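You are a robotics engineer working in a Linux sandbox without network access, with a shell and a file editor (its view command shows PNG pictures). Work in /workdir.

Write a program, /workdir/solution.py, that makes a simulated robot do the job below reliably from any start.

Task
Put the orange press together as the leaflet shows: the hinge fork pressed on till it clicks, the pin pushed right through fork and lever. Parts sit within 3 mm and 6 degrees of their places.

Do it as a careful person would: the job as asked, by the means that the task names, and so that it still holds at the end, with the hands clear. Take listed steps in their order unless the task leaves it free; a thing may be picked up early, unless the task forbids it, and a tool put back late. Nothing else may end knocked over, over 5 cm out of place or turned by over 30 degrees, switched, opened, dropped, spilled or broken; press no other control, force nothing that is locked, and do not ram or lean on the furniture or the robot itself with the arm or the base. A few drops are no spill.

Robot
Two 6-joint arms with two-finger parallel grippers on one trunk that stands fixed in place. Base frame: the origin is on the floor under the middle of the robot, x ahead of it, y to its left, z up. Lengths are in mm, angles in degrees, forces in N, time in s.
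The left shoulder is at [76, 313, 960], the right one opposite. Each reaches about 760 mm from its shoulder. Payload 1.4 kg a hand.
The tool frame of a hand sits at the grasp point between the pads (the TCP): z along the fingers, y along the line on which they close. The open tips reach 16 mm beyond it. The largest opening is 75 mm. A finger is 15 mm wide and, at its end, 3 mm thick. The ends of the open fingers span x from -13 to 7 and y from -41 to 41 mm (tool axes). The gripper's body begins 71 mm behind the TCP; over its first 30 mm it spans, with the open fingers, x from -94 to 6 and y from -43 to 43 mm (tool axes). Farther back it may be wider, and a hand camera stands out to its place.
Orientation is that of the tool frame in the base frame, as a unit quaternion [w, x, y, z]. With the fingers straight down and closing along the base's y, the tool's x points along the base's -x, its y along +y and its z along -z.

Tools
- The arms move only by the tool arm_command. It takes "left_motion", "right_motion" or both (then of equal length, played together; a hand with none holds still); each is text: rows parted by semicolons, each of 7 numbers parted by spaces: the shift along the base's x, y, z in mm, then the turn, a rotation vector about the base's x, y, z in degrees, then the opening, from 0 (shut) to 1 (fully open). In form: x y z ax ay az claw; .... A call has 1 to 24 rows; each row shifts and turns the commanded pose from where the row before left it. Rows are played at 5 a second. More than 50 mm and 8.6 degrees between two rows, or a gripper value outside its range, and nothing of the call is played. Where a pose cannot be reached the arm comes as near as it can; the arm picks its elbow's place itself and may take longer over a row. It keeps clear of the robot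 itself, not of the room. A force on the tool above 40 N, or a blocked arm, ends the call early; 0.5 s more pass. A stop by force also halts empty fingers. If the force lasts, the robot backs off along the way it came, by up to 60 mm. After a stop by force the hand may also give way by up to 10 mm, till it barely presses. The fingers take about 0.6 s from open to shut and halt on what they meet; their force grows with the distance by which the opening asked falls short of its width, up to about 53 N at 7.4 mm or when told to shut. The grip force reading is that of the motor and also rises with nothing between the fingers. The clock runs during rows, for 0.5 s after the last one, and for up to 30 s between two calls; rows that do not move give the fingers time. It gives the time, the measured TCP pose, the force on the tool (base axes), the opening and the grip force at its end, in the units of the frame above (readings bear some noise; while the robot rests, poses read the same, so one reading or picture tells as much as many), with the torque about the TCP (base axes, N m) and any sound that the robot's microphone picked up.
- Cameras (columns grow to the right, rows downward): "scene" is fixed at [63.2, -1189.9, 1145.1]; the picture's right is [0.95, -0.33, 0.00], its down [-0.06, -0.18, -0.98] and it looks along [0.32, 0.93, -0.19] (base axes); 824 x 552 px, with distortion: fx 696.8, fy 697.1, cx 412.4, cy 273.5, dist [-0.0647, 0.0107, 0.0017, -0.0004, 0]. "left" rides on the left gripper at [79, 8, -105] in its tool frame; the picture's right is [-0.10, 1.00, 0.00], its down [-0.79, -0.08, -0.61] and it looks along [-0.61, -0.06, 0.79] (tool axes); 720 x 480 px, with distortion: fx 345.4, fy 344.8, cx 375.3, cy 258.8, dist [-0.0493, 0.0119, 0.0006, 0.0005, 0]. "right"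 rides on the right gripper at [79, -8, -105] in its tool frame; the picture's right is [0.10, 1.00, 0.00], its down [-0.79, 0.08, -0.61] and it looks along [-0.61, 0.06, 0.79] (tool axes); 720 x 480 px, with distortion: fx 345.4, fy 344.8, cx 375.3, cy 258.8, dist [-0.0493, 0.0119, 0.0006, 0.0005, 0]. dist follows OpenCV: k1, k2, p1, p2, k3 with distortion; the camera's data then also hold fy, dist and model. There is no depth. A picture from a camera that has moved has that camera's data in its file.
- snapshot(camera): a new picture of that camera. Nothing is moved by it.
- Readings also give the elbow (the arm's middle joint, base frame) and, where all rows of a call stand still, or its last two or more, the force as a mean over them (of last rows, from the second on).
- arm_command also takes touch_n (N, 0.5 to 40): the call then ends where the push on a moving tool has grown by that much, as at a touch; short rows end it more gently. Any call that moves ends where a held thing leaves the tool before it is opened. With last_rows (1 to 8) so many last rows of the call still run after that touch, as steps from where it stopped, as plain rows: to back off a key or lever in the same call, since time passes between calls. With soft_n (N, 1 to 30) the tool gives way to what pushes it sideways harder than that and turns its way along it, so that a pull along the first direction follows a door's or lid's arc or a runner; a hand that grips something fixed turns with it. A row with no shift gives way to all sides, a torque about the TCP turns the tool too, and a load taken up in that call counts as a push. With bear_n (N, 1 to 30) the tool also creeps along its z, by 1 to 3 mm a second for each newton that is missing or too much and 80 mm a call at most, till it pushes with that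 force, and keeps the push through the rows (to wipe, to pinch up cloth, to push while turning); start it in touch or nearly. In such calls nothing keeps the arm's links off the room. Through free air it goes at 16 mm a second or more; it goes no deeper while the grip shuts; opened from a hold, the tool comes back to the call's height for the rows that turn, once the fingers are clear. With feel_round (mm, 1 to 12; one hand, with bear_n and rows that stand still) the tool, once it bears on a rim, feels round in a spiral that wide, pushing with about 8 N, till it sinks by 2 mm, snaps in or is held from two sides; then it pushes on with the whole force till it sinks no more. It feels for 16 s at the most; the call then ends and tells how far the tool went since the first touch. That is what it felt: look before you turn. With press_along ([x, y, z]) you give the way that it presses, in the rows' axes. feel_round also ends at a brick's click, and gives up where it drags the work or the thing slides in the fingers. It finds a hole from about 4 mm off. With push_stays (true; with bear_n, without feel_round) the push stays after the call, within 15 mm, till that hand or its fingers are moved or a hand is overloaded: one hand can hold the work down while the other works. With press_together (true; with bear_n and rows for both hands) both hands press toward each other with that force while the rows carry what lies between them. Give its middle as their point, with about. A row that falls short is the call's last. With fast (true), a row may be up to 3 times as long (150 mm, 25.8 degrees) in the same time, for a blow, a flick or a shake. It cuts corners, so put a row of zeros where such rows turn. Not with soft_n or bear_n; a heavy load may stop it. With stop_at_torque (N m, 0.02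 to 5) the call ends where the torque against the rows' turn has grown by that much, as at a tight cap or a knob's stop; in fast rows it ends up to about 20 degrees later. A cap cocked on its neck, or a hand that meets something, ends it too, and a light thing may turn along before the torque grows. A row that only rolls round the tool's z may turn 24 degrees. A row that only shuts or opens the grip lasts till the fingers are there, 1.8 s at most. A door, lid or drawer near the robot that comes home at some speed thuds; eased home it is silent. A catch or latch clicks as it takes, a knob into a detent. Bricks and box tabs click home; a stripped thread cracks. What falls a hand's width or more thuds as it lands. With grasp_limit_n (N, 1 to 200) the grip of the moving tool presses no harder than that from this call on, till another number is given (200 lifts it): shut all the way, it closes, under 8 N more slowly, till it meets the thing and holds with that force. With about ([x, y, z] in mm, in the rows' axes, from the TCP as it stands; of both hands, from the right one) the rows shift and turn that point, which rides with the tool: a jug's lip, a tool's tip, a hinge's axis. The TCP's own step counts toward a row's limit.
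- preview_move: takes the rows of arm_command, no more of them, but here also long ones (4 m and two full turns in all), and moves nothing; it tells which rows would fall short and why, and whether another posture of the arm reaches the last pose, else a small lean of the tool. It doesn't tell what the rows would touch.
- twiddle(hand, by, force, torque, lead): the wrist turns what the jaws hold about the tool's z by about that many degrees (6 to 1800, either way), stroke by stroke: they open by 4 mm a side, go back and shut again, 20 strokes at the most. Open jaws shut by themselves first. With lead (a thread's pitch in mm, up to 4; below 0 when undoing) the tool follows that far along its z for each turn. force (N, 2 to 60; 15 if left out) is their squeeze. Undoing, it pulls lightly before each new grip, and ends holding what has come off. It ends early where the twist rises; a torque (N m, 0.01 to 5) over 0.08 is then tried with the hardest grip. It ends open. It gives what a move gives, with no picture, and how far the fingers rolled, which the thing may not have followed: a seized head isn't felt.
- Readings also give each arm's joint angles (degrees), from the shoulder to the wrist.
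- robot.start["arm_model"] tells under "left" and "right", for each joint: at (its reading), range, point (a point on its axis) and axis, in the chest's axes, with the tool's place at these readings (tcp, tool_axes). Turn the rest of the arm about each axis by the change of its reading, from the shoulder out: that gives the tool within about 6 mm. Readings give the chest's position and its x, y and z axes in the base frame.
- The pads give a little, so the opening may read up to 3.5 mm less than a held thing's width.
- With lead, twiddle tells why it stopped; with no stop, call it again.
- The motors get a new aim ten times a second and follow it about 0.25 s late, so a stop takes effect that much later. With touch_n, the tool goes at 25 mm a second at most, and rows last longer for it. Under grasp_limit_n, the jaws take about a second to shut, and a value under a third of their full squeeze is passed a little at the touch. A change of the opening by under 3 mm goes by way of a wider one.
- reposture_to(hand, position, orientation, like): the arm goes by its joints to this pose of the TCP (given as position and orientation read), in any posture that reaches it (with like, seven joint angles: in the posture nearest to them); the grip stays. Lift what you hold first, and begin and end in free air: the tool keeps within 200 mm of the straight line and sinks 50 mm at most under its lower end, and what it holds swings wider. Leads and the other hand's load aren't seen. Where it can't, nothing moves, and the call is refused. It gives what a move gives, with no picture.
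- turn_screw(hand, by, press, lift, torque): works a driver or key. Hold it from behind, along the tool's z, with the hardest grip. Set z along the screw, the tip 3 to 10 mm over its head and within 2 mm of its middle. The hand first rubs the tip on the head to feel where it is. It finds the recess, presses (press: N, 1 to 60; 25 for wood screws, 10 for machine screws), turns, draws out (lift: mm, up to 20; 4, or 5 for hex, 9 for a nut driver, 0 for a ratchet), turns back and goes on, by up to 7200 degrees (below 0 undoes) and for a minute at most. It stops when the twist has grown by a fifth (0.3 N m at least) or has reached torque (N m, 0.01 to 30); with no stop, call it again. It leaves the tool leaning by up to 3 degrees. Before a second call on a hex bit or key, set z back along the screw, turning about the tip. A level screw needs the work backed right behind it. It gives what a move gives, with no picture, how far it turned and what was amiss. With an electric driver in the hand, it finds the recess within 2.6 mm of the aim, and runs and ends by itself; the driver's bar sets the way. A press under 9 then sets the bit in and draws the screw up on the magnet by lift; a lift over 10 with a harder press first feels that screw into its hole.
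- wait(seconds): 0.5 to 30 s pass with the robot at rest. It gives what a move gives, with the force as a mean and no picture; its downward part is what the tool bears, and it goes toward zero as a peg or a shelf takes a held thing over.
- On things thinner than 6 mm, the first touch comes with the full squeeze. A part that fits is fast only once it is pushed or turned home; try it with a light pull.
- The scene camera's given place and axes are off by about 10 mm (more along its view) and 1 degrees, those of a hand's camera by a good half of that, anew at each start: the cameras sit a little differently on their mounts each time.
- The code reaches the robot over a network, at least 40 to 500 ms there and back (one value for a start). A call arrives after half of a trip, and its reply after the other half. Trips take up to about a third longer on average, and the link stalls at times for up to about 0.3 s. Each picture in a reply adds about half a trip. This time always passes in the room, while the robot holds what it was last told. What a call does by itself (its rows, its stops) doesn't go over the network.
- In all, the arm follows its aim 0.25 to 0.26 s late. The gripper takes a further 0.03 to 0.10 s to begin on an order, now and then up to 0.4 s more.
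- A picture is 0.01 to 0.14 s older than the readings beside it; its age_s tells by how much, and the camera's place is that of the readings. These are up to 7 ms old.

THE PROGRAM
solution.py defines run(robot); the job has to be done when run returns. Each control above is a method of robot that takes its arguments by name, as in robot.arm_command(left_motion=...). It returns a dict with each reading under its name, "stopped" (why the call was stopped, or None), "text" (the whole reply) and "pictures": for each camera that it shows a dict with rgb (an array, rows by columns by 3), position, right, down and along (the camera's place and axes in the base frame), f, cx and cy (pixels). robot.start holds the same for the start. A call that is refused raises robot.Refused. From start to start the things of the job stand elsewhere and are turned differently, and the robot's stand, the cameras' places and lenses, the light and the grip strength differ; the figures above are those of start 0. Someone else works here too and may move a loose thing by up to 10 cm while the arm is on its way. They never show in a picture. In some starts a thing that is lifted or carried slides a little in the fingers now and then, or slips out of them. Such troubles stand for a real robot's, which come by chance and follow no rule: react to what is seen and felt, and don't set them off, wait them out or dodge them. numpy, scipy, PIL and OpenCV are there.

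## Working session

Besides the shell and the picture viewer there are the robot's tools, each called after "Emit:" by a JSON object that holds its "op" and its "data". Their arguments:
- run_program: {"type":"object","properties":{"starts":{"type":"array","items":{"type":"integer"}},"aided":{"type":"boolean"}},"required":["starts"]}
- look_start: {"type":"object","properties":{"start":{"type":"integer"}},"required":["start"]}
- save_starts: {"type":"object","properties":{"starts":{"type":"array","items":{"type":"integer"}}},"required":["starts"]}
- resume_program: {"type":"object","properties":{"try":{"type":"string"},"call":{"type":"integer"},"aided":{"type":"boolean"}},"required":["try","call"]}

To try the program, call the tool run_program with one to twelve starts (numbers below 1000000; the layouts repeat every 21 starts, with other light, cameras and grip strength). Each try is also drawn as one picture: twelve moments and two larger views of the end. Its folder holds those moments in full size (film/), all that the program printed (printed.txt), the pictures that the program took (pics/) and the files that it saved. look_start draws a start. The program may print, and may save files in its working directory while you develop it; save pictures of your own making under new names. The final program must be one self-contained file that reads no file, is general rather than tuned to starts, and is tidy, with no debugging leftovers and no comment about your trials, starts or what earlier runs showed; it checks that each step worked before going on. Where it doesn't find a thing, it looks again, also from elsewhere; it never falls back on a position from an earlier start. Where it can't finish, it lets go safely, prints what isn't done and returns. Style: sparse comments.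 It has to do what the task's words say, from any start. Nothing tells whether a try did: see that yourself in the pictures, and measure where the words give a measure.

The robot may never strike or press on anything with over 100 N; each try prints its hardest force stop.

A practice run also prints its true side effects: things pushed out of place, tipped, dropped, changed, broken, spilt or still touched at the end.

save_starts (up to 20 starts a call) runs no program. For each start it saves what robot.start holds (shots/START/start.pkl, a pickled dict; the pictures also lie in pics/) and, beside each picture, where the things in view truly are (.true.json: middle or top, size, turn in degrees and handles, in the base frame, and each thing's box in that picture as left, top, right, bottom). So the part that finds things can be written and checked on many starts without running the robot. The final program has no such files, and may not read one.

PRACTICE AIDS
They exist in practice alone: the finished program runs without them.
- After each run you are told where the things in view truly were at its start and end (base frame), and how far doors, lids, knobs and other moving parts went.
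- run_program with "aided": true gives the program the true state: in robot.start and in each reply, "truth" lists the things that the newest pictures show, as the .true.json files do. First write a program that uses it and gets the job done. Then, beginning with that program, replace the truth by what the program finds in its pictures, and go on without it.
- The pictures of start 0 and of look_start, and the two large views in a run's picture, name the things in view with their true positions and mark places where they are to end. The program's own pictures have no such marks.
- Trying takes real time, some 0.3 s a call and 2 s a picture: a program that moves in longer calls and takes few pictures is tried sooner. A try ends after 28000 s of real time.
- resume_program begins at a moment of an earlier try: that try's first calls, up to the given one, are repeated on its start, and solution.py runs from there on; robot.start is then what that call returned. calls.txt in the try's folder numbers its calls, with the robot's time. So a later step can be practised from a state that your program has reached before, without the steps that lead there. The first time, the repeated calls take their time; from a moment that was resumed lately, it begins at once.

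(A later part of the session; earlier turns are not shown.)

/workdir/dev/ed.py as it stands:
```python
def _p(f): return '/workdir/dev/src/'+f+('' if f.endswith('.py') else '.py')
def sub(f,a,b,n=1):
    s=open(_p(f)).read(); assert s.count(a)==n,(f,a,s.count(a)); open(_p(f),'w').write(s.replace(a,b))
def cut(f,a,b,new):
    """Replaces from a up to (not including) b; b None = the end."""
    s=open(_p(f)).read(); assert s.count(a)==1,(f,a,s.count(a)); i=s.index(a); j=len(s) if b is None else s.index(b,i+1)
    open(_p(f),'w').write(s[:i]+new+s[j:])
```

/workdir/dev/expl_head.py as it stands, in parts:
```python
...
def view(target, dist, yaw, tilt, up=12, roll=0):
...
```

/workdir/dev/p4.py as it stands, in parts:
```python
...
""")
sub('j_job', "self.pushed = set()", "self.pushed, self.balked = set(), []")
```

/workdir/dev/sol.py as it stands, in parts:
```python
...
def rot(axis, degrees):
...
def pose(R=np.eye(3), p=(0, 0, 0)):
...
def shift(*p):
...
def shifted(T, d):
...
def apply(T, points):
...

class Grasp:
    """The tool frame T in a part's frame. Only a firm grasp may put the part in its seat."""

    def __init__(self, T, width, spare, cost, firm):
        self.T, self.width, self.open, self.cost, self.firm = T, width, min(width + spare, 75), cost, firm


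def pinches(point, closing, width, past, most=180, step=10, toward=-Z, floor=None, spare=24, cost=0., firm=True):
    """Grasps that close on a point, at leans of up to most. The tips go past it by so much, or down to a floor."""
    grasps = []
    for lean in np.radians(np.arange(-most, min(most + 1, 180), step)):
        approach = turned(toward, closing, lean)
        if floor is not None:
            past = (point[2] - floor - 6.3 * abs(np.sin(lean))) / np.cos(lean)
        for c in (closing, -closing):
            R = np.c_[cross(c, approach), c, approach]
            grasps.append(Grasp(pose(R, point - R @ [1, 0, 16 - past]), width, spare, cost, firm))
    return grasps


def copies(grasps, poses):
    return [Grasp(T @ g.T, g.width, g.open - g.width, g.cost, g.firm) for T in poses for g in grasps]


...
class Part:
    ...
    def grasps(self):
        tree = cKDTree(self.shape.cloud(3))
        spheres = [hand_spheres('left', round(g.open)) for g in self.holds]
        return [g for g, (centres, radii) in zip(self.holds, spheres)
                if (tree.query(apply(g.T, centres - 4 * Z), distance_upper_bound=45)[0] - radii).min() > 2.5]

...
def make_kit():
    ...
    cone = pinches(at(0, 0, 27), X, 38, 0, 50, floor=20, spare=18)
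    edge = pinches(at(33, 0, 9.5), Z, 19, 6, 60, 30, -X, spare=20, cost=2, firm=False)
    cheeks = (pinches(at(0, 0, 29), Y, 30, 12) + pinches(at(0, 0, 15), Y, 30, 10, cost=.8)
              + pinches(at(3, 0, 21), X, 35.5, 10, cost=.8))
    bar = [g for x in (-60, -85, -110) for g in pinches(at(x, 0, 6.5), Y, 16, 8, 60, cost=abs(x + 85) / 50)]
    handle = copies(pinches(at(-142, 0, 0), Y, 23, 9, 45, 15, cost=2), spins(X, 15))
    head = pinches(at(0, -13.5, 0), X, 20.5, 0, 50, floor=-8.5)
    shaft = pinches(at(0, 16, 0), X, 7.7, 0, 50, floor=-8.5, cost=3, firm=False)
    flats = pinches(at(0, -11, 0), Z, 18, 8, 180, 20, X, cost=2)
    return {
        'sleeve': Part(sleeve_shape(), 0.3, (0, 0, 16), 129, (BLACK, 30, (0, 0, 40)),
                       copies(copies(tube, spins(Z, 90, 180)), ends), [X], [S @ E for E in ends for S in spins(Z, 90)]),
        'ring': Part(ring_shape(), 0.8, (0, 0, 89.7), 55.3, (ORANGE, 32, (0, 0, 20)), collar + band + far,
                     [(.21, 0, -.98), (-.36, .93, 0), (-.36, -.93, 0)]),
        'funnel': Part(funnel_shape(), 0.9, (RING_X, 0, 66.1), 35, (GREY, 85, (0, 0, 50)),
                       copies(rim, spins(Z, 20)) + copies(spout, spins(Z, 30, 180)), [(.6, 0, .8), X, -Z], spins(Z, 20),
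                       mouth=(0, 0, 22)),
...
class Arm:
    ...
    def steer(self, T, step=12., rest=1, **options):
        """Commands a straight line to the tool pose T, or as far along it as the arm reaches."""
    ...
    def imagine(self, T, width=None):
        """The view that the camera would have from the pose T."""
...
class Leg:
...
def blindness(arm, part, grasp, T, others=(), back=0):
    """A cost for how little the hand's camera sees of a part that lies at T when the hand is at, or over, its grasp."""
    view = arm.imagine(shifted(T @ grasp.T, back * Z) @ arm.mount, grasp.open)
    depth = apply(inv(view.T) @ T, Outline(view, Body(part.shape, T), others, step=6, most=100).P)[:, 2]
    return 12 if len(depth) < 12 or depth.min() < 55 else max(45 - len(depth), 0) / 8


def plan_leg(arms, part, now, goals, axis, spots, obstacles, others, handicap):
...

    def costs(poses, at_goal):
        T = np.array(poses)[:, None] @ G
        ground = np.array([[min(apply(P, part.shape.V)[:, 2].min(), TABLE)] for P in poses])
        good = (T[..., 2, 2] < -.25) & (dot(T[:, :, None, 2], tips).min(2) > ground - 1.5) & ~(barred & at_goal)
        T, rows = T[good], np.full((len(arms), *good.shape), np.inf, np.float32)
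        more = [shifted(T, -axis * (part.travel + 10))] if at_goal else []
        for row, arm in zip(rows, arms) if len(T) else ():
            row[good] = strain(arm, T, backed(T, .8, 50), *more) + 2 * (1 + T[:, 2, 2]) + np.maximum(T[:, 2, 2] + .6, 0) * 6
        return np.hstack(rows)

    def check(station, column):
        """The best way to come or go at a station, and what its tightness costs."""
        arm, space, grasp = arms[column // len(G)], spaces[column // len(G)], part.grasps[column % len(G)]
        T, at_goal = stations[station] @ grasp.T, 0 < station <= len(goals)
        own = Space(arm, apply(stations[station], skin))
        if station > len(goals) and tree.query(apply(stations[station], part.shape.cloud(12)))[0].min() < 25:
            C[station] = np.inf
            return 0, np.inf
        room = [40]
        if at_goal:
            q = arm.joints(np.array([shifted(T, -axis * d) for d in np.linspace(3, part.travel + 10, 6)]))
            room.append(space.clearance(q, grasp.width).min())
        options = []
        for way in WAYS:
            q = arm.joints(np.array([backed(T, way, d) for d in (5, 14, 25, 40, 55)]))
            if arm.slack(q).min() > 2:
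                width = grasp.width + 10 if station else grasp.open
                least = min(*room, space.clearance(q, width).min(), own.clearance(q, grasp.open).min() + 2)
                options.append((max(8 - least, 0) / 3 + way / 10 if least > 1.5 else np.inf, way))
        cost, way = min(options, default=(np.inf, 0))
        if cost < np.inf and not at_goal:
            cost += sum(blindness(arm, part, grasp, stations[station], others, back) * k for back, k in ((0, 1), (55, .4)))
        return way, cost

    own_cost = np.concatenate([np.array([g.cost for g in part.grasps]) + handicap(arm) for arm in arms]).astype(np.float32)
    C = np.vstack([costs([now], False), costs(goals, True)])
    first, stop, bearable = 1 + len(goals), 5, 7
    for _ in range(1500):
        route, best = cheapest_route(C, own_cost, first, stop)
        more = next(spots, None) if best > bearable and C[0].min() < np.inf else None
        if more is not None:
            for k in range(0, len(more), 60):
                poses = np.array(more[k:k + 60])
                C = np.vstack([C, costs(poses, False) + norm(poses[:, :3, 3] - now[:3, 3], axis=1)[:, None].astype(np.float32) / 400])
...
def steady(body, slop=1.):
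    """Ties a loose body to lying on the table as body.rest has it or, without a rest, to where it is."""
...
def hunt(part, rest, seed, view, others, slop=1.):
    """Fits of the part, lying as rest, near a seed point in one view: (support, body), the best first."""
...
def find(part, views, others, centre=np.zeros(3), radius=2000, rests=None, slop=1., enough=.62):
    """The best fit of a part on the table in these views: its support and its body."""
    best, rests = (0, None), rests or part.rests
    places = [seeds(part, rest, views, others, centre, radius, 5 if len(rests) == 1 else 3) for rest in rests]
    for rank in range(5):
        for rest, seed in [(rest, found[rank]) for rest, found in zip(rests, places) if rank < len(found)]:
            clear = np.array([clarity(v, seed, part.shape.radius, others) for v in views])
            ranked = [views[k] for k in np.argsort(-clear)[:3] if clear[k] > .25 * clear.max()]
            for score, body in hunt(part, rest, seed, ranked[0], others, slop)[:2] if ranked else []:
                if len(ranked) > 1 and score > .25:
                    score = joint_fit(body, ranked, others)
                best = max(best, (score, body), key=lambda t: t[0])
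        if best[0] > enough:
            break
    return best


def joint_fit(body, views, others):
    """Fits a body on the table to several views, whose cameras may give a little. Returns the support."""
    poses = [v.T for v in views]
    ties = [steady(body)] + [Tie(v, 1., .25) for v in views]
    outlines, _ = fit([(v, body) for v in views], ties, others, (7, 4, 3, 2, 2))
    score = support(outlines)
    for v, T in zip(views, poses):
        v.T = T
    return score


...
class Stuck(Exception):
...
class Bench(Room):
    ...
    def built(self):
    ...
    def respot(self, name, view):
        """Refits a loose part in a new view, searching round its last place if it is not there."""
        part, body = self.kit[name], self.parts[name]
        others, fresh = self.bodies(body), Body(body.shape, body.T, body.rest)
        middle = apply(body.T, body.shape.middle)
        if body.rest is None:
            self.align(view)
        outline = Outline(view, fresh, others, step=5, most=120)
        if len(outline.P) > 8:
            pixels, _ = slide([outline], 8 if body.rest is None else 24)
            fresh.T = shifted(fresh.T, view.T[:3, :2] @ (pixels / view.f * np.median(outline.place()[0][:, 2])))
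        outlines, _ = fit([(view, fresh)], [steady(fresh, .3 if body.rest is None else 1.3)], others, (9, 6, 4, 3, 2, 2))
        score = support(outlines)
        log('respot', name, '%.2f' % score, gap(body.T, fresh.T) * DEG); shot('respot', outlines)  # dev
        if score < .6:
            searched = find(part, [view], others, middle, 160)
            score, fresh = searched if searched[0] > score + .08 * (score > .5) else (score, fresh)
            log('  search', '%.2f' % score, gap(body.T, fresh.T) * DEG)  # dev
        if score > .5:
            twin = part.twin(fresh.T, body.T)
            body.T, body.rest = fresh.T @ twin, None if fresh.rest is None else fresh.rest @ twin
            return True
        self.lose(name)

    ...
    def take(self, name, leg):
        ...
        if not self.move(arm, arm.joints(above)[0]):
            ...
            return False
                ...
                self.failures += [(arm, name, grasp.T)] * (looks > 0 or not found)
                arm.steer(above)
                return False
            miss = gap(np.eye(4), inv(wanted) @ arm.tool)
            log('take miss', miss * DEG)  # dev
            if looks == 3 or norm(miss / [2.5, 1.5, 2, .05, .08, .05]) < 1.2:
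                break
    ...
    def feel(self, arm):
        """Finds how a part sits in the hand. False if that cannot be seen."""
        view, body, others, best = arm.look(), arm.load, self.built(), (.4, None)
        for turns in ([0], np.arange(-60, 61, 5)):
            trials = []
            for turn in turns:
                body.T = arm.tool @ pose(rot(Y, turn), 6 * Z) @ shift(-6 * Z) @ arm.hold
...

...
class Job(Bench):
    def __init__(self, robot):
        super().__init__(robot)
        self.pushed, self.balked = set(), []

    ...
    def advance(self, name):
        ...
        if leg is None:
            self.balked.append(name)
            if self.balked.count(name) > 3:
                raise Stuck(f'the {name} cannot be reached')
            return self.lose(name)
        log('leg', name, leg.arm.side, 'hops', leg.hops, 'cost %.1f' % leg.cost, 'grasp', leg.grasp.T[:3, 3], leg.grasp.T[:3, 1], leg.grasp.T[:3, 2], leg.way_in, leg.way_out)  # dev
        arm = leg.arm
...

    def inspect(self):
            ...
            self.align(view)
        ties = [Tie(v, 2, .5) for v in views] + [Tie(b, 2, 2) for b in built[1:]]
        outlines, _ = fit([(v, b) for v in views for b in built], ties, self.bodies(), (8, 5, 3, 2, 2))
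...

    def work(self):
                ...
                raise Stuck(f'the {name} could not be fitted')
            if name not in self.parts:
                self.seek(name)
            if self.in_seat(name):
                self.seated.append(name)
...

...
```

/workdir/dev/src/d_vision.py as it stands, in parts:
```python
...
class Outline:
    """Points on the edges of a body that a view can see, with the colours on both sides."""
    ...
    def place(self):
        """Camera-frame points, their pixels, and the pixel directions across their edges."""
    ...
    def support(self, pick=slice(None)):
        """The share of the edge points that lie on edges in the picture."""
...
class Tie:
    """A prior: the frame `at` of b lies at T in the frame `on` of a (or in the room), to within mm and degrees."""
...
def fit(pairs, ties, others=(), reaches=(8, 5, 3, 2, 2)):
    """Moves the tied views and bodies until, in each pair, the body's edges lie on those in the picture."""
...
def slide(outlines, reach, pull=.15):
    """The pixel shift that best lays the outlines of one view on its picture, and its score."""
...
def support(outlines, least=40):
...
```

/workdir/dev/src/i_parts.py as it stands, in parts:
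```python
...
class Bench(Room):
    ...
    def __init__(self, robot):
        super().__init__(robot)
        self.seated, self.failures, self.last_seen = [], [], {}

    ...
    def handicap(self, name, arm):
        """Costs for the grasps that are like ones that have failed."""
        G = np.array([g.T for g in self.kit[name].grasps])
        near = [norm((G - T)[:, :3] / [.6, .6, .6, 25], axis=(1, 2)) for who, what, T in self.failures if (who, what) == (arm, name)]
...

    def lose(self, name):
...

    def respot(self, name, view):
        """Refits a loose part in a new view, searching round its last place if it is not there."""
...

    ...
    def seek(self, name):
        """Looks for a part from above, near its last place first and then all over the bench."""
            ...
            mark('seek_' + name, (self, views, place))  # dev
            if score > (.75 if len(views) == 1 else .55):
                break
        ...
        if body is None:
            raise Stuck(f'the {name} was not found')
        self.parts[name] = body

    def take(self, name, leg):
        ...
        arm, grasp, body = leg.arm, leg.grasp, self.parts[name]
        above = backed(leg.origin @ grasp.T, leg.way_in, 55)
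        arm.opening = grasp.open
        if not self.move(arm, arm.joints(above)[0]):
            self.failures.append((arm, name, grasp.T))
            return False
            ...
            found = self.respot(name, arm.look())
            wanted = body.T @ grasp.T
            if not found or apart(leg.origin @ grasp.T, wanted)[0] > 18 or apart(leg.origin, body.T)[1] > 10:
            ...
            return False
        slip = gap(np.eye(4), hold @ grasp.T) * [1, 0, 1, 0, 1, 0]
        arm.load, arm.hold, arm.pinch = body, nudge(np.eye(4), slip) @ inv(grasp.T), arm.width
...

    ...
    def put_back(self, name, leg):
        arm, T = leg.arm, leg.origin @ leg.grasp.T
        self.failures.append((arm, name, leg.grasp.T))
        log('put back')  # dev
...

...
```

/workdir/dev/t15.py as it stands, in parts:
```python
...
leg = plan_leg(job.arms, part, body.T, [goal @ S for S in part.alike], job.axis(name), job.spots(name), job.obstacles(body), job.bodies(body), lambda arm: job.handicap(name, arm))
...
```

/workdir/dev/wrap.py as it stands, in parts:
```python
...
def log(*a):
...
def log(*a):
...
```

```bash
cd /workdir/dev && cat > p6.py <<'EOF'
from ed import *
cut('c_kit', 'class Grasp:', 'def pinches', '''class Grasp:
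    """The tool frame T in a part's frame. Only a firm grasp may put the part in its seat.
    Where the hand takes it from another pose, entry, the closing fingers turn the part into line."""

    def __init__(self, T, width, spare, cost, firm, entry=None):
        self.T, self.width, self.open, self.cost, self.firm = T, width, min(width + spare, 75), cost, firm
        self.entry = T if entry is None else entry


''')
sub('c_kit', "g.cost, g.firm) for T in poses for g in grasps]\n", '''g.cost, g.firm, T @ g.entry) for T in poses for g in grasps]


def askew(grasps, point, degrees):
    """The same grasps, taken with the hand turned either way about the upright through a point."""
    return [Grasp(g.T, g.width, g.open - g.width, g.cost, g.firm, pose(rot(Z, a), point) @ shift(-point) @ g.T)
            for g in grasps for a in (-degrees, degrees)]
''')
sub('c_kit', "    flats = pinches(", "    shaft += askew(pinches(at(0, 21, 0), X, 7.7, 0, 40, floor=-8.5, spare=34, cost=4, firm=False), at(0, 21, 0), 40)\n    flats = pinches(")
sub('c_kit', "apply(g.T, centres - 4 * Z)", "apply(g.entry, centres - 4 * Z)")
# planner
sub('f_plan', """    view = arm.imagine(shifted(T @ grasp.T, back * Z) @ arm.mount, grasp.open)""", """    view = arm.imagine(shifted(T @ grasp.entry, back * Z) @ arm.mount, grasp.open)""")
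sub('f_plan', """    def costs(poses, at_goal):
        T = np.array(poses)[:, None] @ G
""", """    def costs(poses, at_goal, holds=G):
        T = np.array(poses)[:, None] @ holds
""")
sub('f_plan', "T, at_goal = stations[station] @ grasp.T, 0 <", "T, at_goal = stations[station] @ (grasp.T if station else grasp.entry), 0 <")
sub('f_plan', "costs([now], False), costs", "costs([now], False, np.array([g.entry for g in part.grasps])), costs")
sub('i_parts', "G = np.array([g.T for g in self.kit[name].grasps])", "G = np.array([g.entry for g in self.kit[name].grasps])")
s = open('src/i_parts.py').read()
s = s.replace("(arm, name, grasp.T)", "(arm, name, grasp.entry)").replace("(arm, name, leg.grasp.T)", "(arm, name, leg.grasp.entry)")
s = s.replace("leg.origin @ grasp.T", "leg.origin @ grasp.entry").replace("wanted = body.T @ grasp.T", "wanted = body.T @ grasp.entry")
s = s.replace("hold @ grasp.T) *", "hold @ grasp.entry) *").replace("leg.origin @ leg.grasp.T", "leg.origin @ leg.grasp.entry")
open('src/i_parts.py', 'w').write(s)
# finding
cut('g_find', "            for score, body in hunt(part, rest, seed, ranked[0]", "        if best[0] > enough", '''            fits = hunt(part, rest, seed, ranked[0], others, slop)[:2] if ranked else []
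            fits = [(joint_fit(body, ranked, others) if len(ranked) > 1 and score > .25 else score, body) for score, body in fits]
            if fits:
                # Of rival fits, one must not win by having its weak side hidden.
                shown = [sum(len(Outline(v, body, others).P) for v in ranked) for _, body in fits]
                best = max(best, fits[np.argmax([f[0] * n ** .7 for f, n in zip(fits, shown)])], key=lambda t: t[0])
''')
sub('g_find', "[Tie(v, 1., .25) for v in views]", "[Tie(v, 2, .5) for v in views]")
# seeking again
sub('i_parts', "self.seated, self.failures, self.last_seen = [], [], {}", "self.seated, self.failures, self.balked, self.last_seen = [], [], [], {}")
sub('j_job', "self.pushed, self.balked = set(), []", "self.pushed = set()")
sub('j_job', """            self.balked.append(name)
            if self.balked.count(name) > 3:
                raise Stuck(f'the {name} cannot be reached')
            return self.lose(name)
""", """            return self.balk(name, 'cannot be reached')
""")
sub('i_parts', "    def respot(self", '''    def balk(self, name, why):
        """Has a part looked for anew, unless that has not helped several times."""
        self.lose(name)
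        self.balked.append(name)
        if self.balked.count(name) > 3:
            raise Stuck(f'the {name} {why}')

    def respot(self''')
sub('i_parts', """            raise Stuck(f'the {name} was not found')
""", """            return self.balk(name, 'was not found')
""")
sub('i_parts', "if score > (.75 if len(views) == 1 else .55):", "if score > (.75 if len(views) == 1 else .55) - .03 * self.balked.count(name):")
sub('j_job', """            if name not in self.parts:
                self.seek(name)
""", """            while name not in self.parts:
                self.seek(name)
""")
EOF
python p6.py && python build.py lib && grep -n "grasp.T\|grasp.entry" src/*.py | cut -c1-170 && python t15.py && cat tplan.py tfind.py
```

```text
2051 lines
src/f_plan.py:104:    view = arm.imagine(shifted(T @ grasp.entry, back * Z) @ arm.mount, grasp.open)
src/f_plan.py:132:        T, at_goal = stations[station] @ (grasp.T if station else grasp.entry), 0 < station <= len(goals)
src/i_parts.py:171:        above = backed(leg.origin @ grasp.entry, leg.way_in, 55)
src/i_parts.py:174:            self.failures.append((arm, name, grasp.entry))
src/i_parts.py:178:            wanted = body.T @ grasp.entry
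src/i_parts.py:179:            if not found or apart(leg.origin @ grasp.entry, wanted)[0] > 18 or apart(leg.origin, body.T)[1] > 10:
src/i_parts.py:180:                self.failures += [(arm, name, grasp.entry)] * (looks > 0 or not found)
src/i_parts.py:196:            self.failures.append((arm, name, grasp.entry))
src/i_parts.py:198:        slip = gap(np.eye(4), hold @ grasp.entry) * [1, 0, 1, 0, 1, 0]
src/i_parts.py:199:        arm.load, arm.hold, arm.pinch = body, nudge(np.eye(4), slip) @ inv(grasp.T), arm.width
src/i_parts.py:243:        arm, T = leg.arm, leg.origin @ leg.grasp.entry
src/i_parts.py:244:        self.failures.append((arm, name, leg.grasp.entry))
src/j_job.py:197:        log('leg', name, leg.arm.side, 'hops', leg.hops, 'cost %.1f' % leg.cost, 'grasp', leg.grasp.T[:3, 3], leg.grasp.T[:3, 1], leg.grasp.T[:3, 2], leg
[  60. -450.  805.] [159. 450. 853.]
21_seek_pin_c430.pkl 0.5722266432468444 [ 204.4 -174.6  748.9]
22_seek_pin_c432.pkl 0.8959939283790961 [ 204.2 -176.5  749.1]
24_seek_pin_c437.pkl 0.8698624546931022 [ 170.6 -165.9  748.7]
25_seek_pin_c439.pkl 0.5707677425830269 [ 204.8 -174.9  748.8]
27_seek_pin_c444.pkl 0.6013476172011095 [ 204.2 -175.1  749. ]
28_seek_pin_c446.pkl 0.4182853493472337 [ 206.3 -172.8  749. ]
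29_seek_pin_c448.pkl 0.6736163610736744 [ 204.7 -176.1  748.9]
30_seek_pin_c450.pkl 0.5933378634556252 [ 204.9 -175.4  748.8]
32_seek_pin_c455.pkl 0.5662251331222385 [ 203.5 -174.5  748.8]
right 2 9.799488 [[ 0.  -1.   0.   0. ]
 [-1.   0.  -0.2 23.5]
 [ 0.2  0.  -1.   8.2]
 [ 0.   0.   0.   1. ]]
exec(open('/workdir/dev/lib.py').read())
import sys,json,pickle
NAMES={'column sleeve':'sleeve','ring bracket':'ring','juice funnel':'funnel','cone strainer':'strainer','press lever':'lever','hinge pin':'pin','hinge fork':'fork'}
def truth(k,kit):
    th={}
    for f in glob.glob(f'/workdir/shots/{k}/pics/*.true.json'):
        for t in json.load(open(f))['things']: th[t['name']]=t
    out={}
    for n,m in NAMES.items():
        if n not in th: continue
        t=th[n]; out[m]=pose(rot(Z,t['yaw']),t['centre'])@shift(-kit[m].shape.middle)
        out[m][2,3]=TABLE+kit[m].rests[0][2,3]
    if 'orange press base' in th: t=th['orange press base']; base=pose(rot(Z,t['yaw']),(*t['centre'][:2],740))
    else:
        g=np.array(th['clay griddle']['centre']); base=pose(rot(Z,-90),(g[0]+125,g[1]+482,740))
    return out,base@shift(62.5,0,0)
KIT=make_kit()
def fake(k):
    class R: start=pickle.load(open(f'/workdir/shots/{k}/start.pkl','rb'))
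    job=Job(R); job.kit=KIT
    for a in job.arms: a.view=View(R.start['pictures'][a.side],a.tool@a.mount)
    T,base=truth(k,KIT)
    job.base=Body(BASE.shape,base); job.leaflet=Body(leaflet_shape(),base@shift(-62,125,0)); job.floor=TABLE
    P=apply(inv(base),np.dstack([GRID,np.full(GRID.shape[:2],740.)]))
    job.bare=(P[...,1]>-250)&(P[...,1]<300)&(P[...,0]<330)
    job.parts={n:Body(KIT[n].shape,T[n],KIT[n].rests[0]) for n in T}
    return job
def plan(job,name):
    part,body=job.kit[name],job.parts[name]
    return plan_leg(job.arms,part,body.T,[job.goal(name)@S for S in part.alike],job.axis(name),job.spots(name),job.obstacles(body),job.bodies(body),lambda arm:0)
if __name__=='__main__':
  moved_n=int(sys.argv[1]); rng=np.random.default_rng(0)
  for k in map(int,sys.argv[2:]):
    job=fake(k); line=f'{k} {job.base.T[:2,3]}'
    for n,p in KIT.items():
        if n in job.parts:
            body=job.parts[n]; T0=body.T
            t=time.time(); leg=plan(job,n)
            line+=f' | {n[:3]} '+('NONE' if leg is None else f'{leg.arm.side[0]} h{leg.hops} c{leg.cost:.0f} {time.time()-t:.0f}s')
            tree=cKDTree(job.obstacles(body)); bad=[]
            for a in np.arange(moved_n)*360/max(moved_n,1):
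                body.T=shifted(T0,rot(Z,a)@X*70); c=apply(body.T,p.shape.cloud(8))
                if tree.query(c)[0].min()<15 or apply(inv(job.base.T),c)[:,1].min()<-250: continue
                if plan(job,n) is None: bad.append(int(a))
            if bad: line+=f' BAD{bad}@{apply(T0,p.shape.middle)[:2]}'
        else: line+=f' | {n} -'
        job.parts[n]=Body(p.shape,job.goal(n)); job.seated.append(n)
    print(line,flush=True)
import os; os.environ['OPENBLAS_NUM_THREADS']='1'
exec(open('/workdir/dev/lib.py').read())
cv2.setNumThreads(1)
_find=find
def find(part,*a,**k):
    t=time.time(); s,b=_find(part,*a,**k)
    if b is not None: print('   %.2f (%.0f,%.0f,%.0f) %.1fs'%(s,*apply(b.T,b.shape.middle)[:2],np.degrees(angle_about(Z,X,b.T[:3,0])),time.time()-t),end=';')
    else: print('   none',end=';')
    return s,b
ims=[]
for r in sys.argv[1:]:
    room,V=unmark(marks(r,'survey_')[0]); room.kit=make_kit()
    for v in V: v.rgb
    t=time.time()
    for v in V: v.ridges, v.masks
    print(r,'prep %.1f'%(time.time()-t)); t=time.time()
    room.find_leaflet(V); print(' leaflet',None if room.leaflet is None else (inv(room.base.T)@room.leaflet.T)[:2,3],'%.1f'%(time.time()-t))
    room.find_parts(V); print(); t=time.time(); room.map_table(V); print(' map %.1f'%(time.time()-t))
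    im=np.dstack([room.bare*200]*3).astype(np.uint8)
    for P,c in [(room.clutter,(0,0,255))]+[(apply(b.T,b.shape.cloud(4)),(255,100,0)) for b in room.bodies()]:
        ij=np.rint((P[:,:2]-GRID[0,0])/CELL).astype(int); ok=((ij>=0)&(ij<GRID.shape[:2])).all(1); im[ij[ok,0],ij[ok,1]]=c
    ims.append(cv2.resize(im[::-1,::-1],None,fx=2,fy=2,interpolation=0))
sheet(ims,3)
```

```bash
cd /workdir/dev && cat > p7.py <<'EOF'
from ed import *
cut('i_parts', "        if len(outline.P) > 8:\n            pixels, _ = slide([outline], 8 if", "        log('respot'", '''        if len(outline.P) < 12:
            return True
        pixels, _ = slide([outline], 8 if body.rest is None else 24)
        fresh.T = shifted(fresh.T, view.T[:3, :2] @ (pixels / view.f * np.median(outline.place()[0][:, 2])))
        outlines, _ = fit([(view, fresh)], [steady(fresh, .3 if body.rest is None else 1.3)], others, (9, 6, 4, 3, 2, 2))
        score = support(outlines, min(len(outline.P), 40))
''')
sub('i_parts', '''"""Refits a loose part in a new view, searching round its last place if it is not there."""''', '''"""Refits a loose part in a new view, unless it is hidden, searching round its last place if it is not there."""''')
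sub('i_parts', """            arm.steer(above)
            self.failures.append((arm, name, grasp.entry))
            return False
""", """            arm.steer(above)
            self.failures.append((arm, name, grasp.entry))
            self.lose(name)
            return False
""")
sub('i_parts', """arm.load, self.built(), (.4, None)
""", """arm.load, self.built(), (.4, None)
        if len(Outline(view, body, others).P) < 15:
            return True
""")
EOF
python p7.py && python build.py lib && (timeout 500 python tplan.py 12 14 & timeout 500 python tplan.py 0 0 1 2 3 4 5 6 7 8 9 10 11 12 13 15 16 17 18 19 20; wait)
```

```text
2055 lines
0 [615.  -60.5] | sle r h1 c3 1s | rin r h1 c3 0s | fun l h1 c1 1s | str l h1 c2 2s | for r h1 c4 0s | lev l h1 c7 2s | pin r h1 c2 0s
1 [ 465.  -110.5] | sle r h1 c2 2s | rin r h1 c1 1s | fun l h1 c0 0s | str l h1 c1 2s | for r h1 c3 0s | lev l h2 c7 3s | pin r h1 c2 0s
2 [ 565.  -110.5] | sle r h1 c2 1s | rin r h2 c7 2s | fun l h1 c1 0s | str l h1 c2 1s | for r h2 c7 2s | lev r h1 c6 0s | pin r h1 c2 0s
3 [ 465.  -110.5] | sle r h1 c2 1s | rin r h1 c3 0s | fun l h1 c0 0s | str l h1 c1 1s | for r h1 c2 0s | lev r h1 c1 0s | pin r h2 c7 3s
4 [565.  -10.5] | sle r h1 c3 0s | rin r h2 c12 2s | fun l h1 c0 0s | str l h1 c1 2s | for r h2 c8 1s | lev l h1 c4 0s | pin l h1 c2 0s
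5 [ 565.  -110.5] | sle r h1 c2 1s | rin r h2 c8 2s | fun l h1 c1 0s | str l h1 c2 1s | for r h1 c3 0s | lev r h1 c6 0s | pin r h2 c7 2s
6 [615.  -60.5] | sle r h1 c3 0s | rin r h1 c3 0s | fun l h1 c1 0s | str l h1 c2 2s | for r h1 c4 0s | lev l h1 c4 0s | pin l h2 c8 2s
7 [565.  -60.5] | sle r h1 c3 1s | rin r h2 c8 2s | fun l h1 c0 0s | str l h1 c1 1s | for r h1 c3 0s | lev l h1 c5 0s | pin l h1 c5 0s
8 [515.  -60.5] | sle r h1 c2 1s | rin r h1 c5 0s | fun l h1 c0 0s | str l h1 c1 2s | for r h1 c2 0s | lev l h1 c2 0s | pin l h1 c2 0s
9 [615.  -60.5] | sle r h1 c3 0s | rin r h2 c9 1s | fun l h1 c1 0s | str l h1 c2 2s | for r h2 c9 1s | lev l h1 c7 2s | pin r h2 c8 2s
10 [515.  -60.5] | sle r h1 c2 1s | rin r h1 c3 0s | fun l h1 c0 0s | str l h1 c1 2s | for r h1 c2 0s | lev r h1 c2 0s | pin r h1 c2 0s
11 [615.  -60.5] | sle r h1 c3 0s | rin r h1 c3 0s | fun l h1 c1 0s | str l h1 c2 2s | for r h2 c9 1s | lev l h1 c4 0s | pin r h1 c3 0s
12 [565.  -10.5] | sle r h1 c3 1s | rin r h2 c8 1s | fun l h1 c0 0s | str l h1 c1 2s | for r h1 c3 0s | lev l h1 c3 0s | pin r h1 c3 0s
13 [565.  -10.5] | sle r h1 c3 1s | rin r h2 c12 2s | fun l h1 c0 0s | str l h1 c1 2s | for r h2 c8 1s | lev l h1 c5 0s | pin r h1 c3 0s
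15 [515.  -60.5] | sle r h1 c2 1s | rin r h1 c3 0s | fun l h1 c1 0s | str l h1 c1 2s | for r h1 c2 0s | lev r h1 c2 0s | pin l h1 c2 0s
16 [ 515.  -160.5] | sle r h1 c2 1s | rin r h1 c2 0s | fun l h1 c1 0s | str r h1 c2 1s | for r h1 c2 0s | lev r h1 c2 0s | pin r h2 c7 2s
17 [465.  -10.5] | sle r h1 c2 1s | rin r h1 c2 0s | fun l h1 c0 0s | str l h1 c1 2s | for r h2 c6 2s | lev l h1 c3 0s | pin r h1 c2 0s
14 [ 392.8 -194.2] | sle r h1 c1 2s | rin r h1 c2 1s | fun l h1 c1 1s | str l h1 c1 2s | for r h1 c3 1s | lev l h2 c6 3s | pin r h2 c10 5s BAD[150, 180, 210]@[ 212. -170.]
18 [ 565.  -110.5] | sle r h1 c2 1s | rin r h1 c2 0s | fun l h1 c1 0s | str l h1 c2 1s | for r h1 c3 0s | lev r h1 c6 0s | pin r h2 c11 4s
19 [ 565.  -210.5] | sle r h1 c2 1s | rin r h1 c2 0s | fun l h1 c4 1s | str r h1 c2 1s | for r h2 c7 1s | lev l h2 c9 3s | pin r h2 c8 2s
20 [615.  -60.5] | sle r h1 c3 0s | rin r h2 c9 1s | fun l h1 c1 0s | str l h1 c2 2s | for r h1 c4 0s | lev l h1 c4 0s | pin l h2 c8 2s
```

```bash
cd /workdir/dev && cat src/a_geo.py | sed -n 14,200p; sed -n 40,100p src/b_mesh.py; for f in src/*.py; do grep -v '# dev$' $f | awk -v f=$f 'length>128{print f": "length": "$0}'; done
```

```text
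# ---------------------------------------------------------------- geometry

def rotv(v):
    return cv2.Rodrigues(np.array(v, float))[0]


def logr(R):
    return Rotation.from_matrix(R).as_rotvec()


def rot(axis, degrees):
    return rotv(axis * np.radians(degrees))


def pose(R=np.eye(3), p=(0, 0, 0)):
    T = np.eye(4)
    T[:3, :3], T[:3, 3] = R, p
    return T


def rigid(M):
    """The rotation nearest to M."""
    U, _, Vt = np.linalg.svd(M)
    return U @ Vt


def shift(*p):
    return pose(p=p[0] if len(p) == 1 else p)


def shifted(T, d):
    return shift(d) @ T


def apply(T, points):
    return np.asarray(points, float) @ T[:3, :3].T + T[:3, 3]


def nudge(T, d):
    """T shifted by d[:3] and turned about its own origin by d[3:], in outer axes."""
    return pose(rotv(d[3:]) @ T[:3, :3], T[:3, 3] + d[:3])


def gap(A, B):
    """The nudge that takes A to B."""
    return np.r_[B[:3, 3] - A[:3, 3], logr(B[:3, :3] @ A[:3, :3].T)]


def apart(A, B):
    d = gap(A, B)
    return norm(d[:3]), np.degrees(norm(d[3:]))


def unit(v):
    return v / np.maximum(norm(v, axis=-1, keepdims=True), 1e-9)


def cross(a, b):
    return a[..., [1, 2, 0]] * b[..., [2, 0, 1]] - a[..., [2, 0, 1]] * b[..., [1, 2, 0]]


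def dot(a, b):
    return (a * b).sum(-1)


def turned(v, axis, angle):
    c, s = np.cos(angle)[..., None], np.sin(angle)[..., None]
    return v * c + cross(axis, v) * s + axis * dot(axis, v)[..., None] * (1 - c)


def angle_about(axis, u, v):
    return np.arctan2(dot(axis, cross(u, v)), dot(u, v) - dot(axis, u) * dot(axis, v))


def heading(T):
    return np.degrees(np.arctan2(T[1, 0] - T[0, 1], T[0, 0] + T[1, 1]))


def skew(v):
    return np.array([[0, -v[2], v[1]], [v[2], 0, -v[0]], [-v[1], v[0], 0]])


def aim(yaw, tilt=0, roll=0):
    """Fingers down, leaning by tilt toward the heading yaw, then rolled."""
    return rot(Z, yaw) @ rot(Y, -tilt) @ np.diag([-1., 1., -1.]) @ rot(Z, roll)
def rounded(corners, radii, n=6):
    out = []
    for a, b, c, r in zip(np.roll(corners, 1, 0), corners, np.roll(corners, -1, 0), radii):
        u, v = unit(b - a), unit(c - b)
        m, k = np.array([u[1], -u[0]]), np.array([v[1], -v[0]])
        t = np.arctan2(m[1], m[0]) + np.linspace(0, np.arccos(u @ v), n)
        out.append(b - r * (m + k) / (1 + m @ k) + r * np.c_[np.cos(t), np.sin(t)])
    return np.vstack(out)


def prism(outline, z0, z1, colour, bevel=0., hole=None):
    rings = [level(outline, z0), level(outline, z1)]
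    if hole is not None:
        rings += [level(hole, z1), level(hole, z0)]
    return loft(rings, colour, bevel, hole is not None)


def lathe(profile, colour, n=40, x=0., bevel=0., hollow=False):
    return loft([level(circle(r, n, x), z) for r, z in profile], colour, bevel, hollow)


def moved(piece, T):
    return (apply(T, piece[0]), piece[1][:, ::int(np.sign(np.linalg.det(T)))], *piece[2:])


class Shape:
    def __init__(self, *pieces):
        first = np.cumsum([0] + [len(p[0]) for p in pieces])
        self.V = np.vstack([p[0] for p in pieces])
        self.F = np.vstack([p[1] + o for p, o in zip(pieces, first)])
        self.colour, bevel = [np.concatenate([np.full(len(p[1]), p[k]) for p in pieces]) for k in (2, 3)]
        a, b, c = self.V[self.F].transpose(1, 0, 2)
        self.area = norm(cross(b - a, c - a), axis=1) / 2
        self.N = unit(cross(b - a, c - a))
        self.level = dot(self.N, a)
        ends = np.stack([self.F, np.roll(self.F, -1, 1)], -1).reshape(-1, 2)
        pairs = np.argsort(ends.min(1) * len(self.V) + ends.max(1), kind='stable').reshape(-1, 2)
        bend = dot(self.N[pairs[:, 0] // 3], self.N[pairs[:, 1] // 3])
        pairs, bend = pairs[bend < .9999], bend[bend < .9999]
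        self.E, self.sides = ends[pairs[:, 0]], pairs // 3
        self.along = unit(self.V[self.E[:, 1]] - self.V[self.E[:, 0]])
        self.convex = dot(cross(*self.N[self.sides].transpose(1, 0, 2)), self.along) > 0
        self.crease = bend < .75
        self.bevel = bevel[self.sides[:, 0]] * (self.crease & self.convex)
        self.middle = (self.V.min(0) + self.V.max(0)) / 2
        self.radius = norm(self.V - self.middle, axis=1).max()

    @lru_cache(maxsize=None)
    def cloud(self, step):
        """Surface points about step apart."""
        rng = np.random.default_rng(0)
        n = int(8 * self.area.sum() / step ** 2)
        tri = self.V[self.F[rng.choice(len(self.F), n, p=self.area / self.area.sum())]]
        P = np.vstack([self.V, (tri * rng.dirichlet([1, 1, 1], n)[..., None]).sum(1)])
        P = P[np.argsort(-norm(P - self.middle, axis=1))]
        return P[np.unique(np.floor(P / step), axis=0, return_index=True)[1]]
src/c_kit.py: 129:     band, far = [copies(g, [pose(rot(Z, a), RING_X * X) for a in range(-120, 121, step)]) for g, step in ((band, 30), (far, 15))]
src/d_vision.py: 132: STAND = Body(Shape(moved(loft([level(rect(60, 159, 805, 853), y) for y in np.linspace(-450, 450, 13)], OTHER), ALONG_Y)), np.eye(4))
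src/d_vision.py: 129:         return np.minimum(self.light, 255 - np.maximum(self.masks[ORANGE - 1], self.masks[GREY - 1] * (self.image.max(2) < 245)))
src/d_vision.py: 141:         slope = norm(change, axis=-1) + 1.5 * norm(change - dot(change, unit(profile[:, 6:-6]))[..., None] * unit(profile[:, 6:-6]), axis=-1)
src/d_vision.py: 138:         agree = np.where(painted, .1 + own[:, 2:-10], 1) * np.where(painted & (self.inner != self.outer)[:, None], 1.3 - own[:, 10:-2], 1)
src/d_vision.py: 132:                 w = (np.sqrt(o.weight / (1 + (miss / ((.45 * reach - .4) * scale)) ** 2) ** 2) / scale / max(1, reach / 2))[:, None]
src/f_plan.py: 133:             room[:, pick] = np.minimum(room[:, pick], self.tree.query(centres[:, pick], eps=.1, distance_upper_bound=bound)[0] - 2.5)
src/f_plan.py: 134:                 C = np.vstack([C, costs(poses, False) + norm(poses[:, :3, 3] - now[:3, 3], axis=1)[:, None].astype(np.float32) / 400])
src/f_plan.py: 148:             leg = Leg(arms[column // len(G)], part.grasps[column % len(G)], now, ways[route[0]], stations[station], ways[route[1]], station < first)
src/g_find.py: 134:             _, yaw, at = max((trial(yaw + d * step, at, 8) for d in (np.arange(-2, 3) / 4 if span > 20 else [0])), key=lambda t: t[0])
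src/g_find.py: 130:             fits = [(joint_fit(body, ranked, others) if len(ranked) > 1 and score > .25 else score, body) for score, body in fits]
src/h_room.py: 130:         for k in sorted(picks, key=lambda k: -score[k] - 3 * clarity(arm.imagine(cameras[k]), target, radius, others, False))[:3]:
src/h_room.py: 138:                                     merit=lambda q: 1.5 * np.minimum(norm((q[:, None] - seen) * [1, 1, 1, 1, 1, .6], axis=2).min(1), 1.5))
src/h_room.py: 134:         for x, y, yaw, tilt in ((340, 170, -25, 20), (350, 60, -40, 25), (340, 200, -10, 10), (330, 220, 10, 25), (330, 50, -60, 10)):
src/h_room.py: 133:                     self.base = Body(BASE.shape, pose(rot(Z, np.degrees(angle_about(Z, X, body.T[:3, 0]))), (*body.T[:2, 3], TABLE)))
src/h_room.py: 135:         offsets = np.stack(np.meshgrid(np.arange(-180, 181, 5.), np.arange(-50, 61, 4.), 0), -1).reshape(-1, 3) @ self.base.T[:3, :3].T
src/h_room.py: 134:         under = cKDTree(np.vstack([apply(b.T, b.shape.cloud(8))[:, :2] for b in self.parts.values()] or [[0, 0]])).query(GRID)[0] < 25
src/i_parts.py: 133:                      for p in places[taken.query(places)[0] > 45] for rest in rests for yaw in range(0, 360 // part.turns(rest), 30)]
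src/i_parts.py: 133:         near = [norm((G - T)[:, :3] / [.6, .6, .6, 25], axis=(1, 2)) for who, what, T in self.failures if (who, what) == (arm, name)]
src/i_parts.py: 134:         views = [self.look_at(arm, apply(self.goal(name), part.shape.middle), 60, 200, 330, ignore=self.built()) for arm in self.arms]
src/j_job.py: 149:         score = 2 * norm(cross(unit(ray), blind), axis=1) - 2 * np.abs(unit(ray)[:, 2] + .4) - norm(ray, axis=1) / 250 - .1 * norm(q - eye.q, axis=1)
src/j_job.py: 134:         return max(abs(along) / 2.2, norm(aside) / 2.5, tilt / 4.5) < slack and (name in self.pushed or name not in ('fork', 'lever'))
```

```bash
cd /workdir/dev && ls src && wc -l src/*.py && cat build.py && for f in src/*.py; do grep -v '# dev$' $f | awk -v f=$f 'length>128{print f": "$0}'; done
```

```text
a_geo.py
b_mesh.py
c_kit.py
d_vision.py
e_arm.py
f_plan.py
g_find.py
h_room.py
i_parts.py
j_job.py
   100 src/a_geo.py
    95 src/b_mesh.py
   221 src/c_kit.py
   335 src/d_vision.py
   294 src/e_arm.py
   196 src/f_plan.py
   107 src/g_find.py
   157 src/h_room.py
   284 src/i_parts.py
   266 src/j_job.py
  2055 total
"""python build.py [final | NAME=VALUE ...]: joins src/*.py into sol.py (library) and ../solution.py."""
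import glob, sys, os
os.chdir(os.path.dirname(os.path.abspath(__file__)))
text = ''.join(open(f).read() for f in sorted(glob.glob('src/*.py')))
open('sol.py', 'w').write(text)
args = sys.argv[1:]
if args == ['final']:
    text = ''.join(l for l in text.splitlines(True) if not l.rstrip().endswith('# dev'))
    open('../solution.py', 'w').write(text)
elif args and args != ['lib']:
    extra = [a for a in args if a.endswith('.py')]
    head = '\n\n' + open('dbg.py').read() + '\n' + open('wrap.py').read() + '\n'
    open('../solution.py', 'w').write(text + head + ''.join(a + '\n' for a in args if '=' in a) + ''.join(open(f).read() for f in extra))
print(len(text.splitlines()), 'lines')
src/c_kit.py:     band, far = [copies(g, [pose(rot(Z, a), RING_X * X) for a in range(-120, 121, step)]) for g, step in ((band, 30), (far, 15))]
src/d_vision.py: STAND = Body(Shape(moved(loft([level(rect(60, 159, 805, 853), y) for y in np.linspace(-450, 450, 13)], OTHER), ALONG_Y)), np.eye(4))
src/d_vision.py:         return np.minimum(self.light, 255 - np.maximum(self.masks[ORANGE - 1], self.masks[GREY - 1] * (self.image.max(2) < 245)))
src/d_vision.py:         slope = norm(change, axis=-1) + 1.5 * norm(change - dot(change, unit(profile[:, 6:-6]))[..., None] * unit(profile[:, 6:-6]), axis=-1)
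src/d_vision.py:         agree = np.where(painted, .1 + own[:, 2:-10], 1) * np.where(painted & (self.inner != self.outer)[:, None], 1.3 - own[:, 10:-2], 1)
src/d_vision.py:                 w = (np.sqrt(o.weight / (1 + (miss / ((.45 * reach - .4) * scale)) ** 2) ** 2) / scale / max(1, reach / 2))[:, None]
src/f_plan.py:             room[:, pick] = np.minimum(room[:, pick], self.tree.query(centres[:, pick], eps=.1, distance_upper_bound=bound)[0] - 2.5)
src/f_plan.py:                 C = np.vstack([C, costs(poses, False) + norm(poses[:, :3, 3] - now[:3, 3], axis=1)[:, None].astype(np.float32) / 400])
src/f_plan.py:             leg = Leg(arms[column // len(G)], part.grasps[column % len(G)], now, ways[route[0]], stations[station], ways[route[1]], station < first)
src/g_find.py:             _, yaw, at = max((trial(yaw + d * step, at, 8) for d in (np.arange(-2, 3) / 4 if span > 20 else [0])), key=lambda t: t[0])
src/g_find.py:             fits = [(joint_fit(body, ranked, others) if len(ranked) > 1 and score > .25 else score, body) for score, body in fits]
src/h_room.py:         for k in sorted(picks, key=lambda k: -score[k] - 3 * clarity(arm.imagine(cameras[k]), target, radius, others, False))[:3]:
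src/h_room.py:                                     merit=lambda q: 1.5 * np.minimum(norm((q[:, None] - seen) * [1, 1, 1, 1, 1, .6], axis=2).min(1), 1.5))
src/h_room.py:         for x, y, yaw, tilt in ((340, 170, -25, 20), (350, 60, -40, 25), (340, 200, -10, 10), (330, 220, 10, 25), (330, 50, -60, 10)):
src/h_room.py:                     self.base = Body(BASE.shape, pose(rot(Z, np.degrees(angle_about(Z, X, body.T[:3, 0]))), (*body.T[:2, 3], TABLE)))
src/h_room.py:         offsets = np.stack(np.meshgrid(np.arange(-180, 181, 5.), np.arange(-50, 61, 4.), 0), -1).reshape(-1, 3) @ self.base.T[:3, :3].T
src/h_room.py:         under = cKDTree(np.vstack([apply(b.T, b.shape.cloud(8))[:, :2] for b in self.parts.values()] or [[0, 0]])).query(GRID)[0] < 25
src/i_parts.py:                      for p in places[taken.query(places)[0] > 45] for rest in rests for yaw in range(0, 360 // part.turns(rest), 30)]
src/i_parts.py:         near = [norm((G - T)[:, :3] / [.6, .6, .6, 25], axis=(1, 2)) for who, what, T in self.failures if (who, what) == (arm, name)]
src/i_parts.py:         views = [self.look_at(arm, apply(self.goal(name), part.shape.middle), 60, 200, 330, ignore=self.built()) for arm in self.arms]
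src/j_job.py:         score = 2 * norm(cross(unit(ray), blind), axis=1) - 2 * np.abs(unit(ray)[:, 2] + .4) - norm(ray, axis=1) / 250 - .1 * norm(q - eye.q, axis=1)
src/j_job.py:         return max(abs(along) / 2.2, norm(aside) / 2.5, tilt / 4.5) < slack and (name in self.pushed or name not in ('fork', 'lever'))
```

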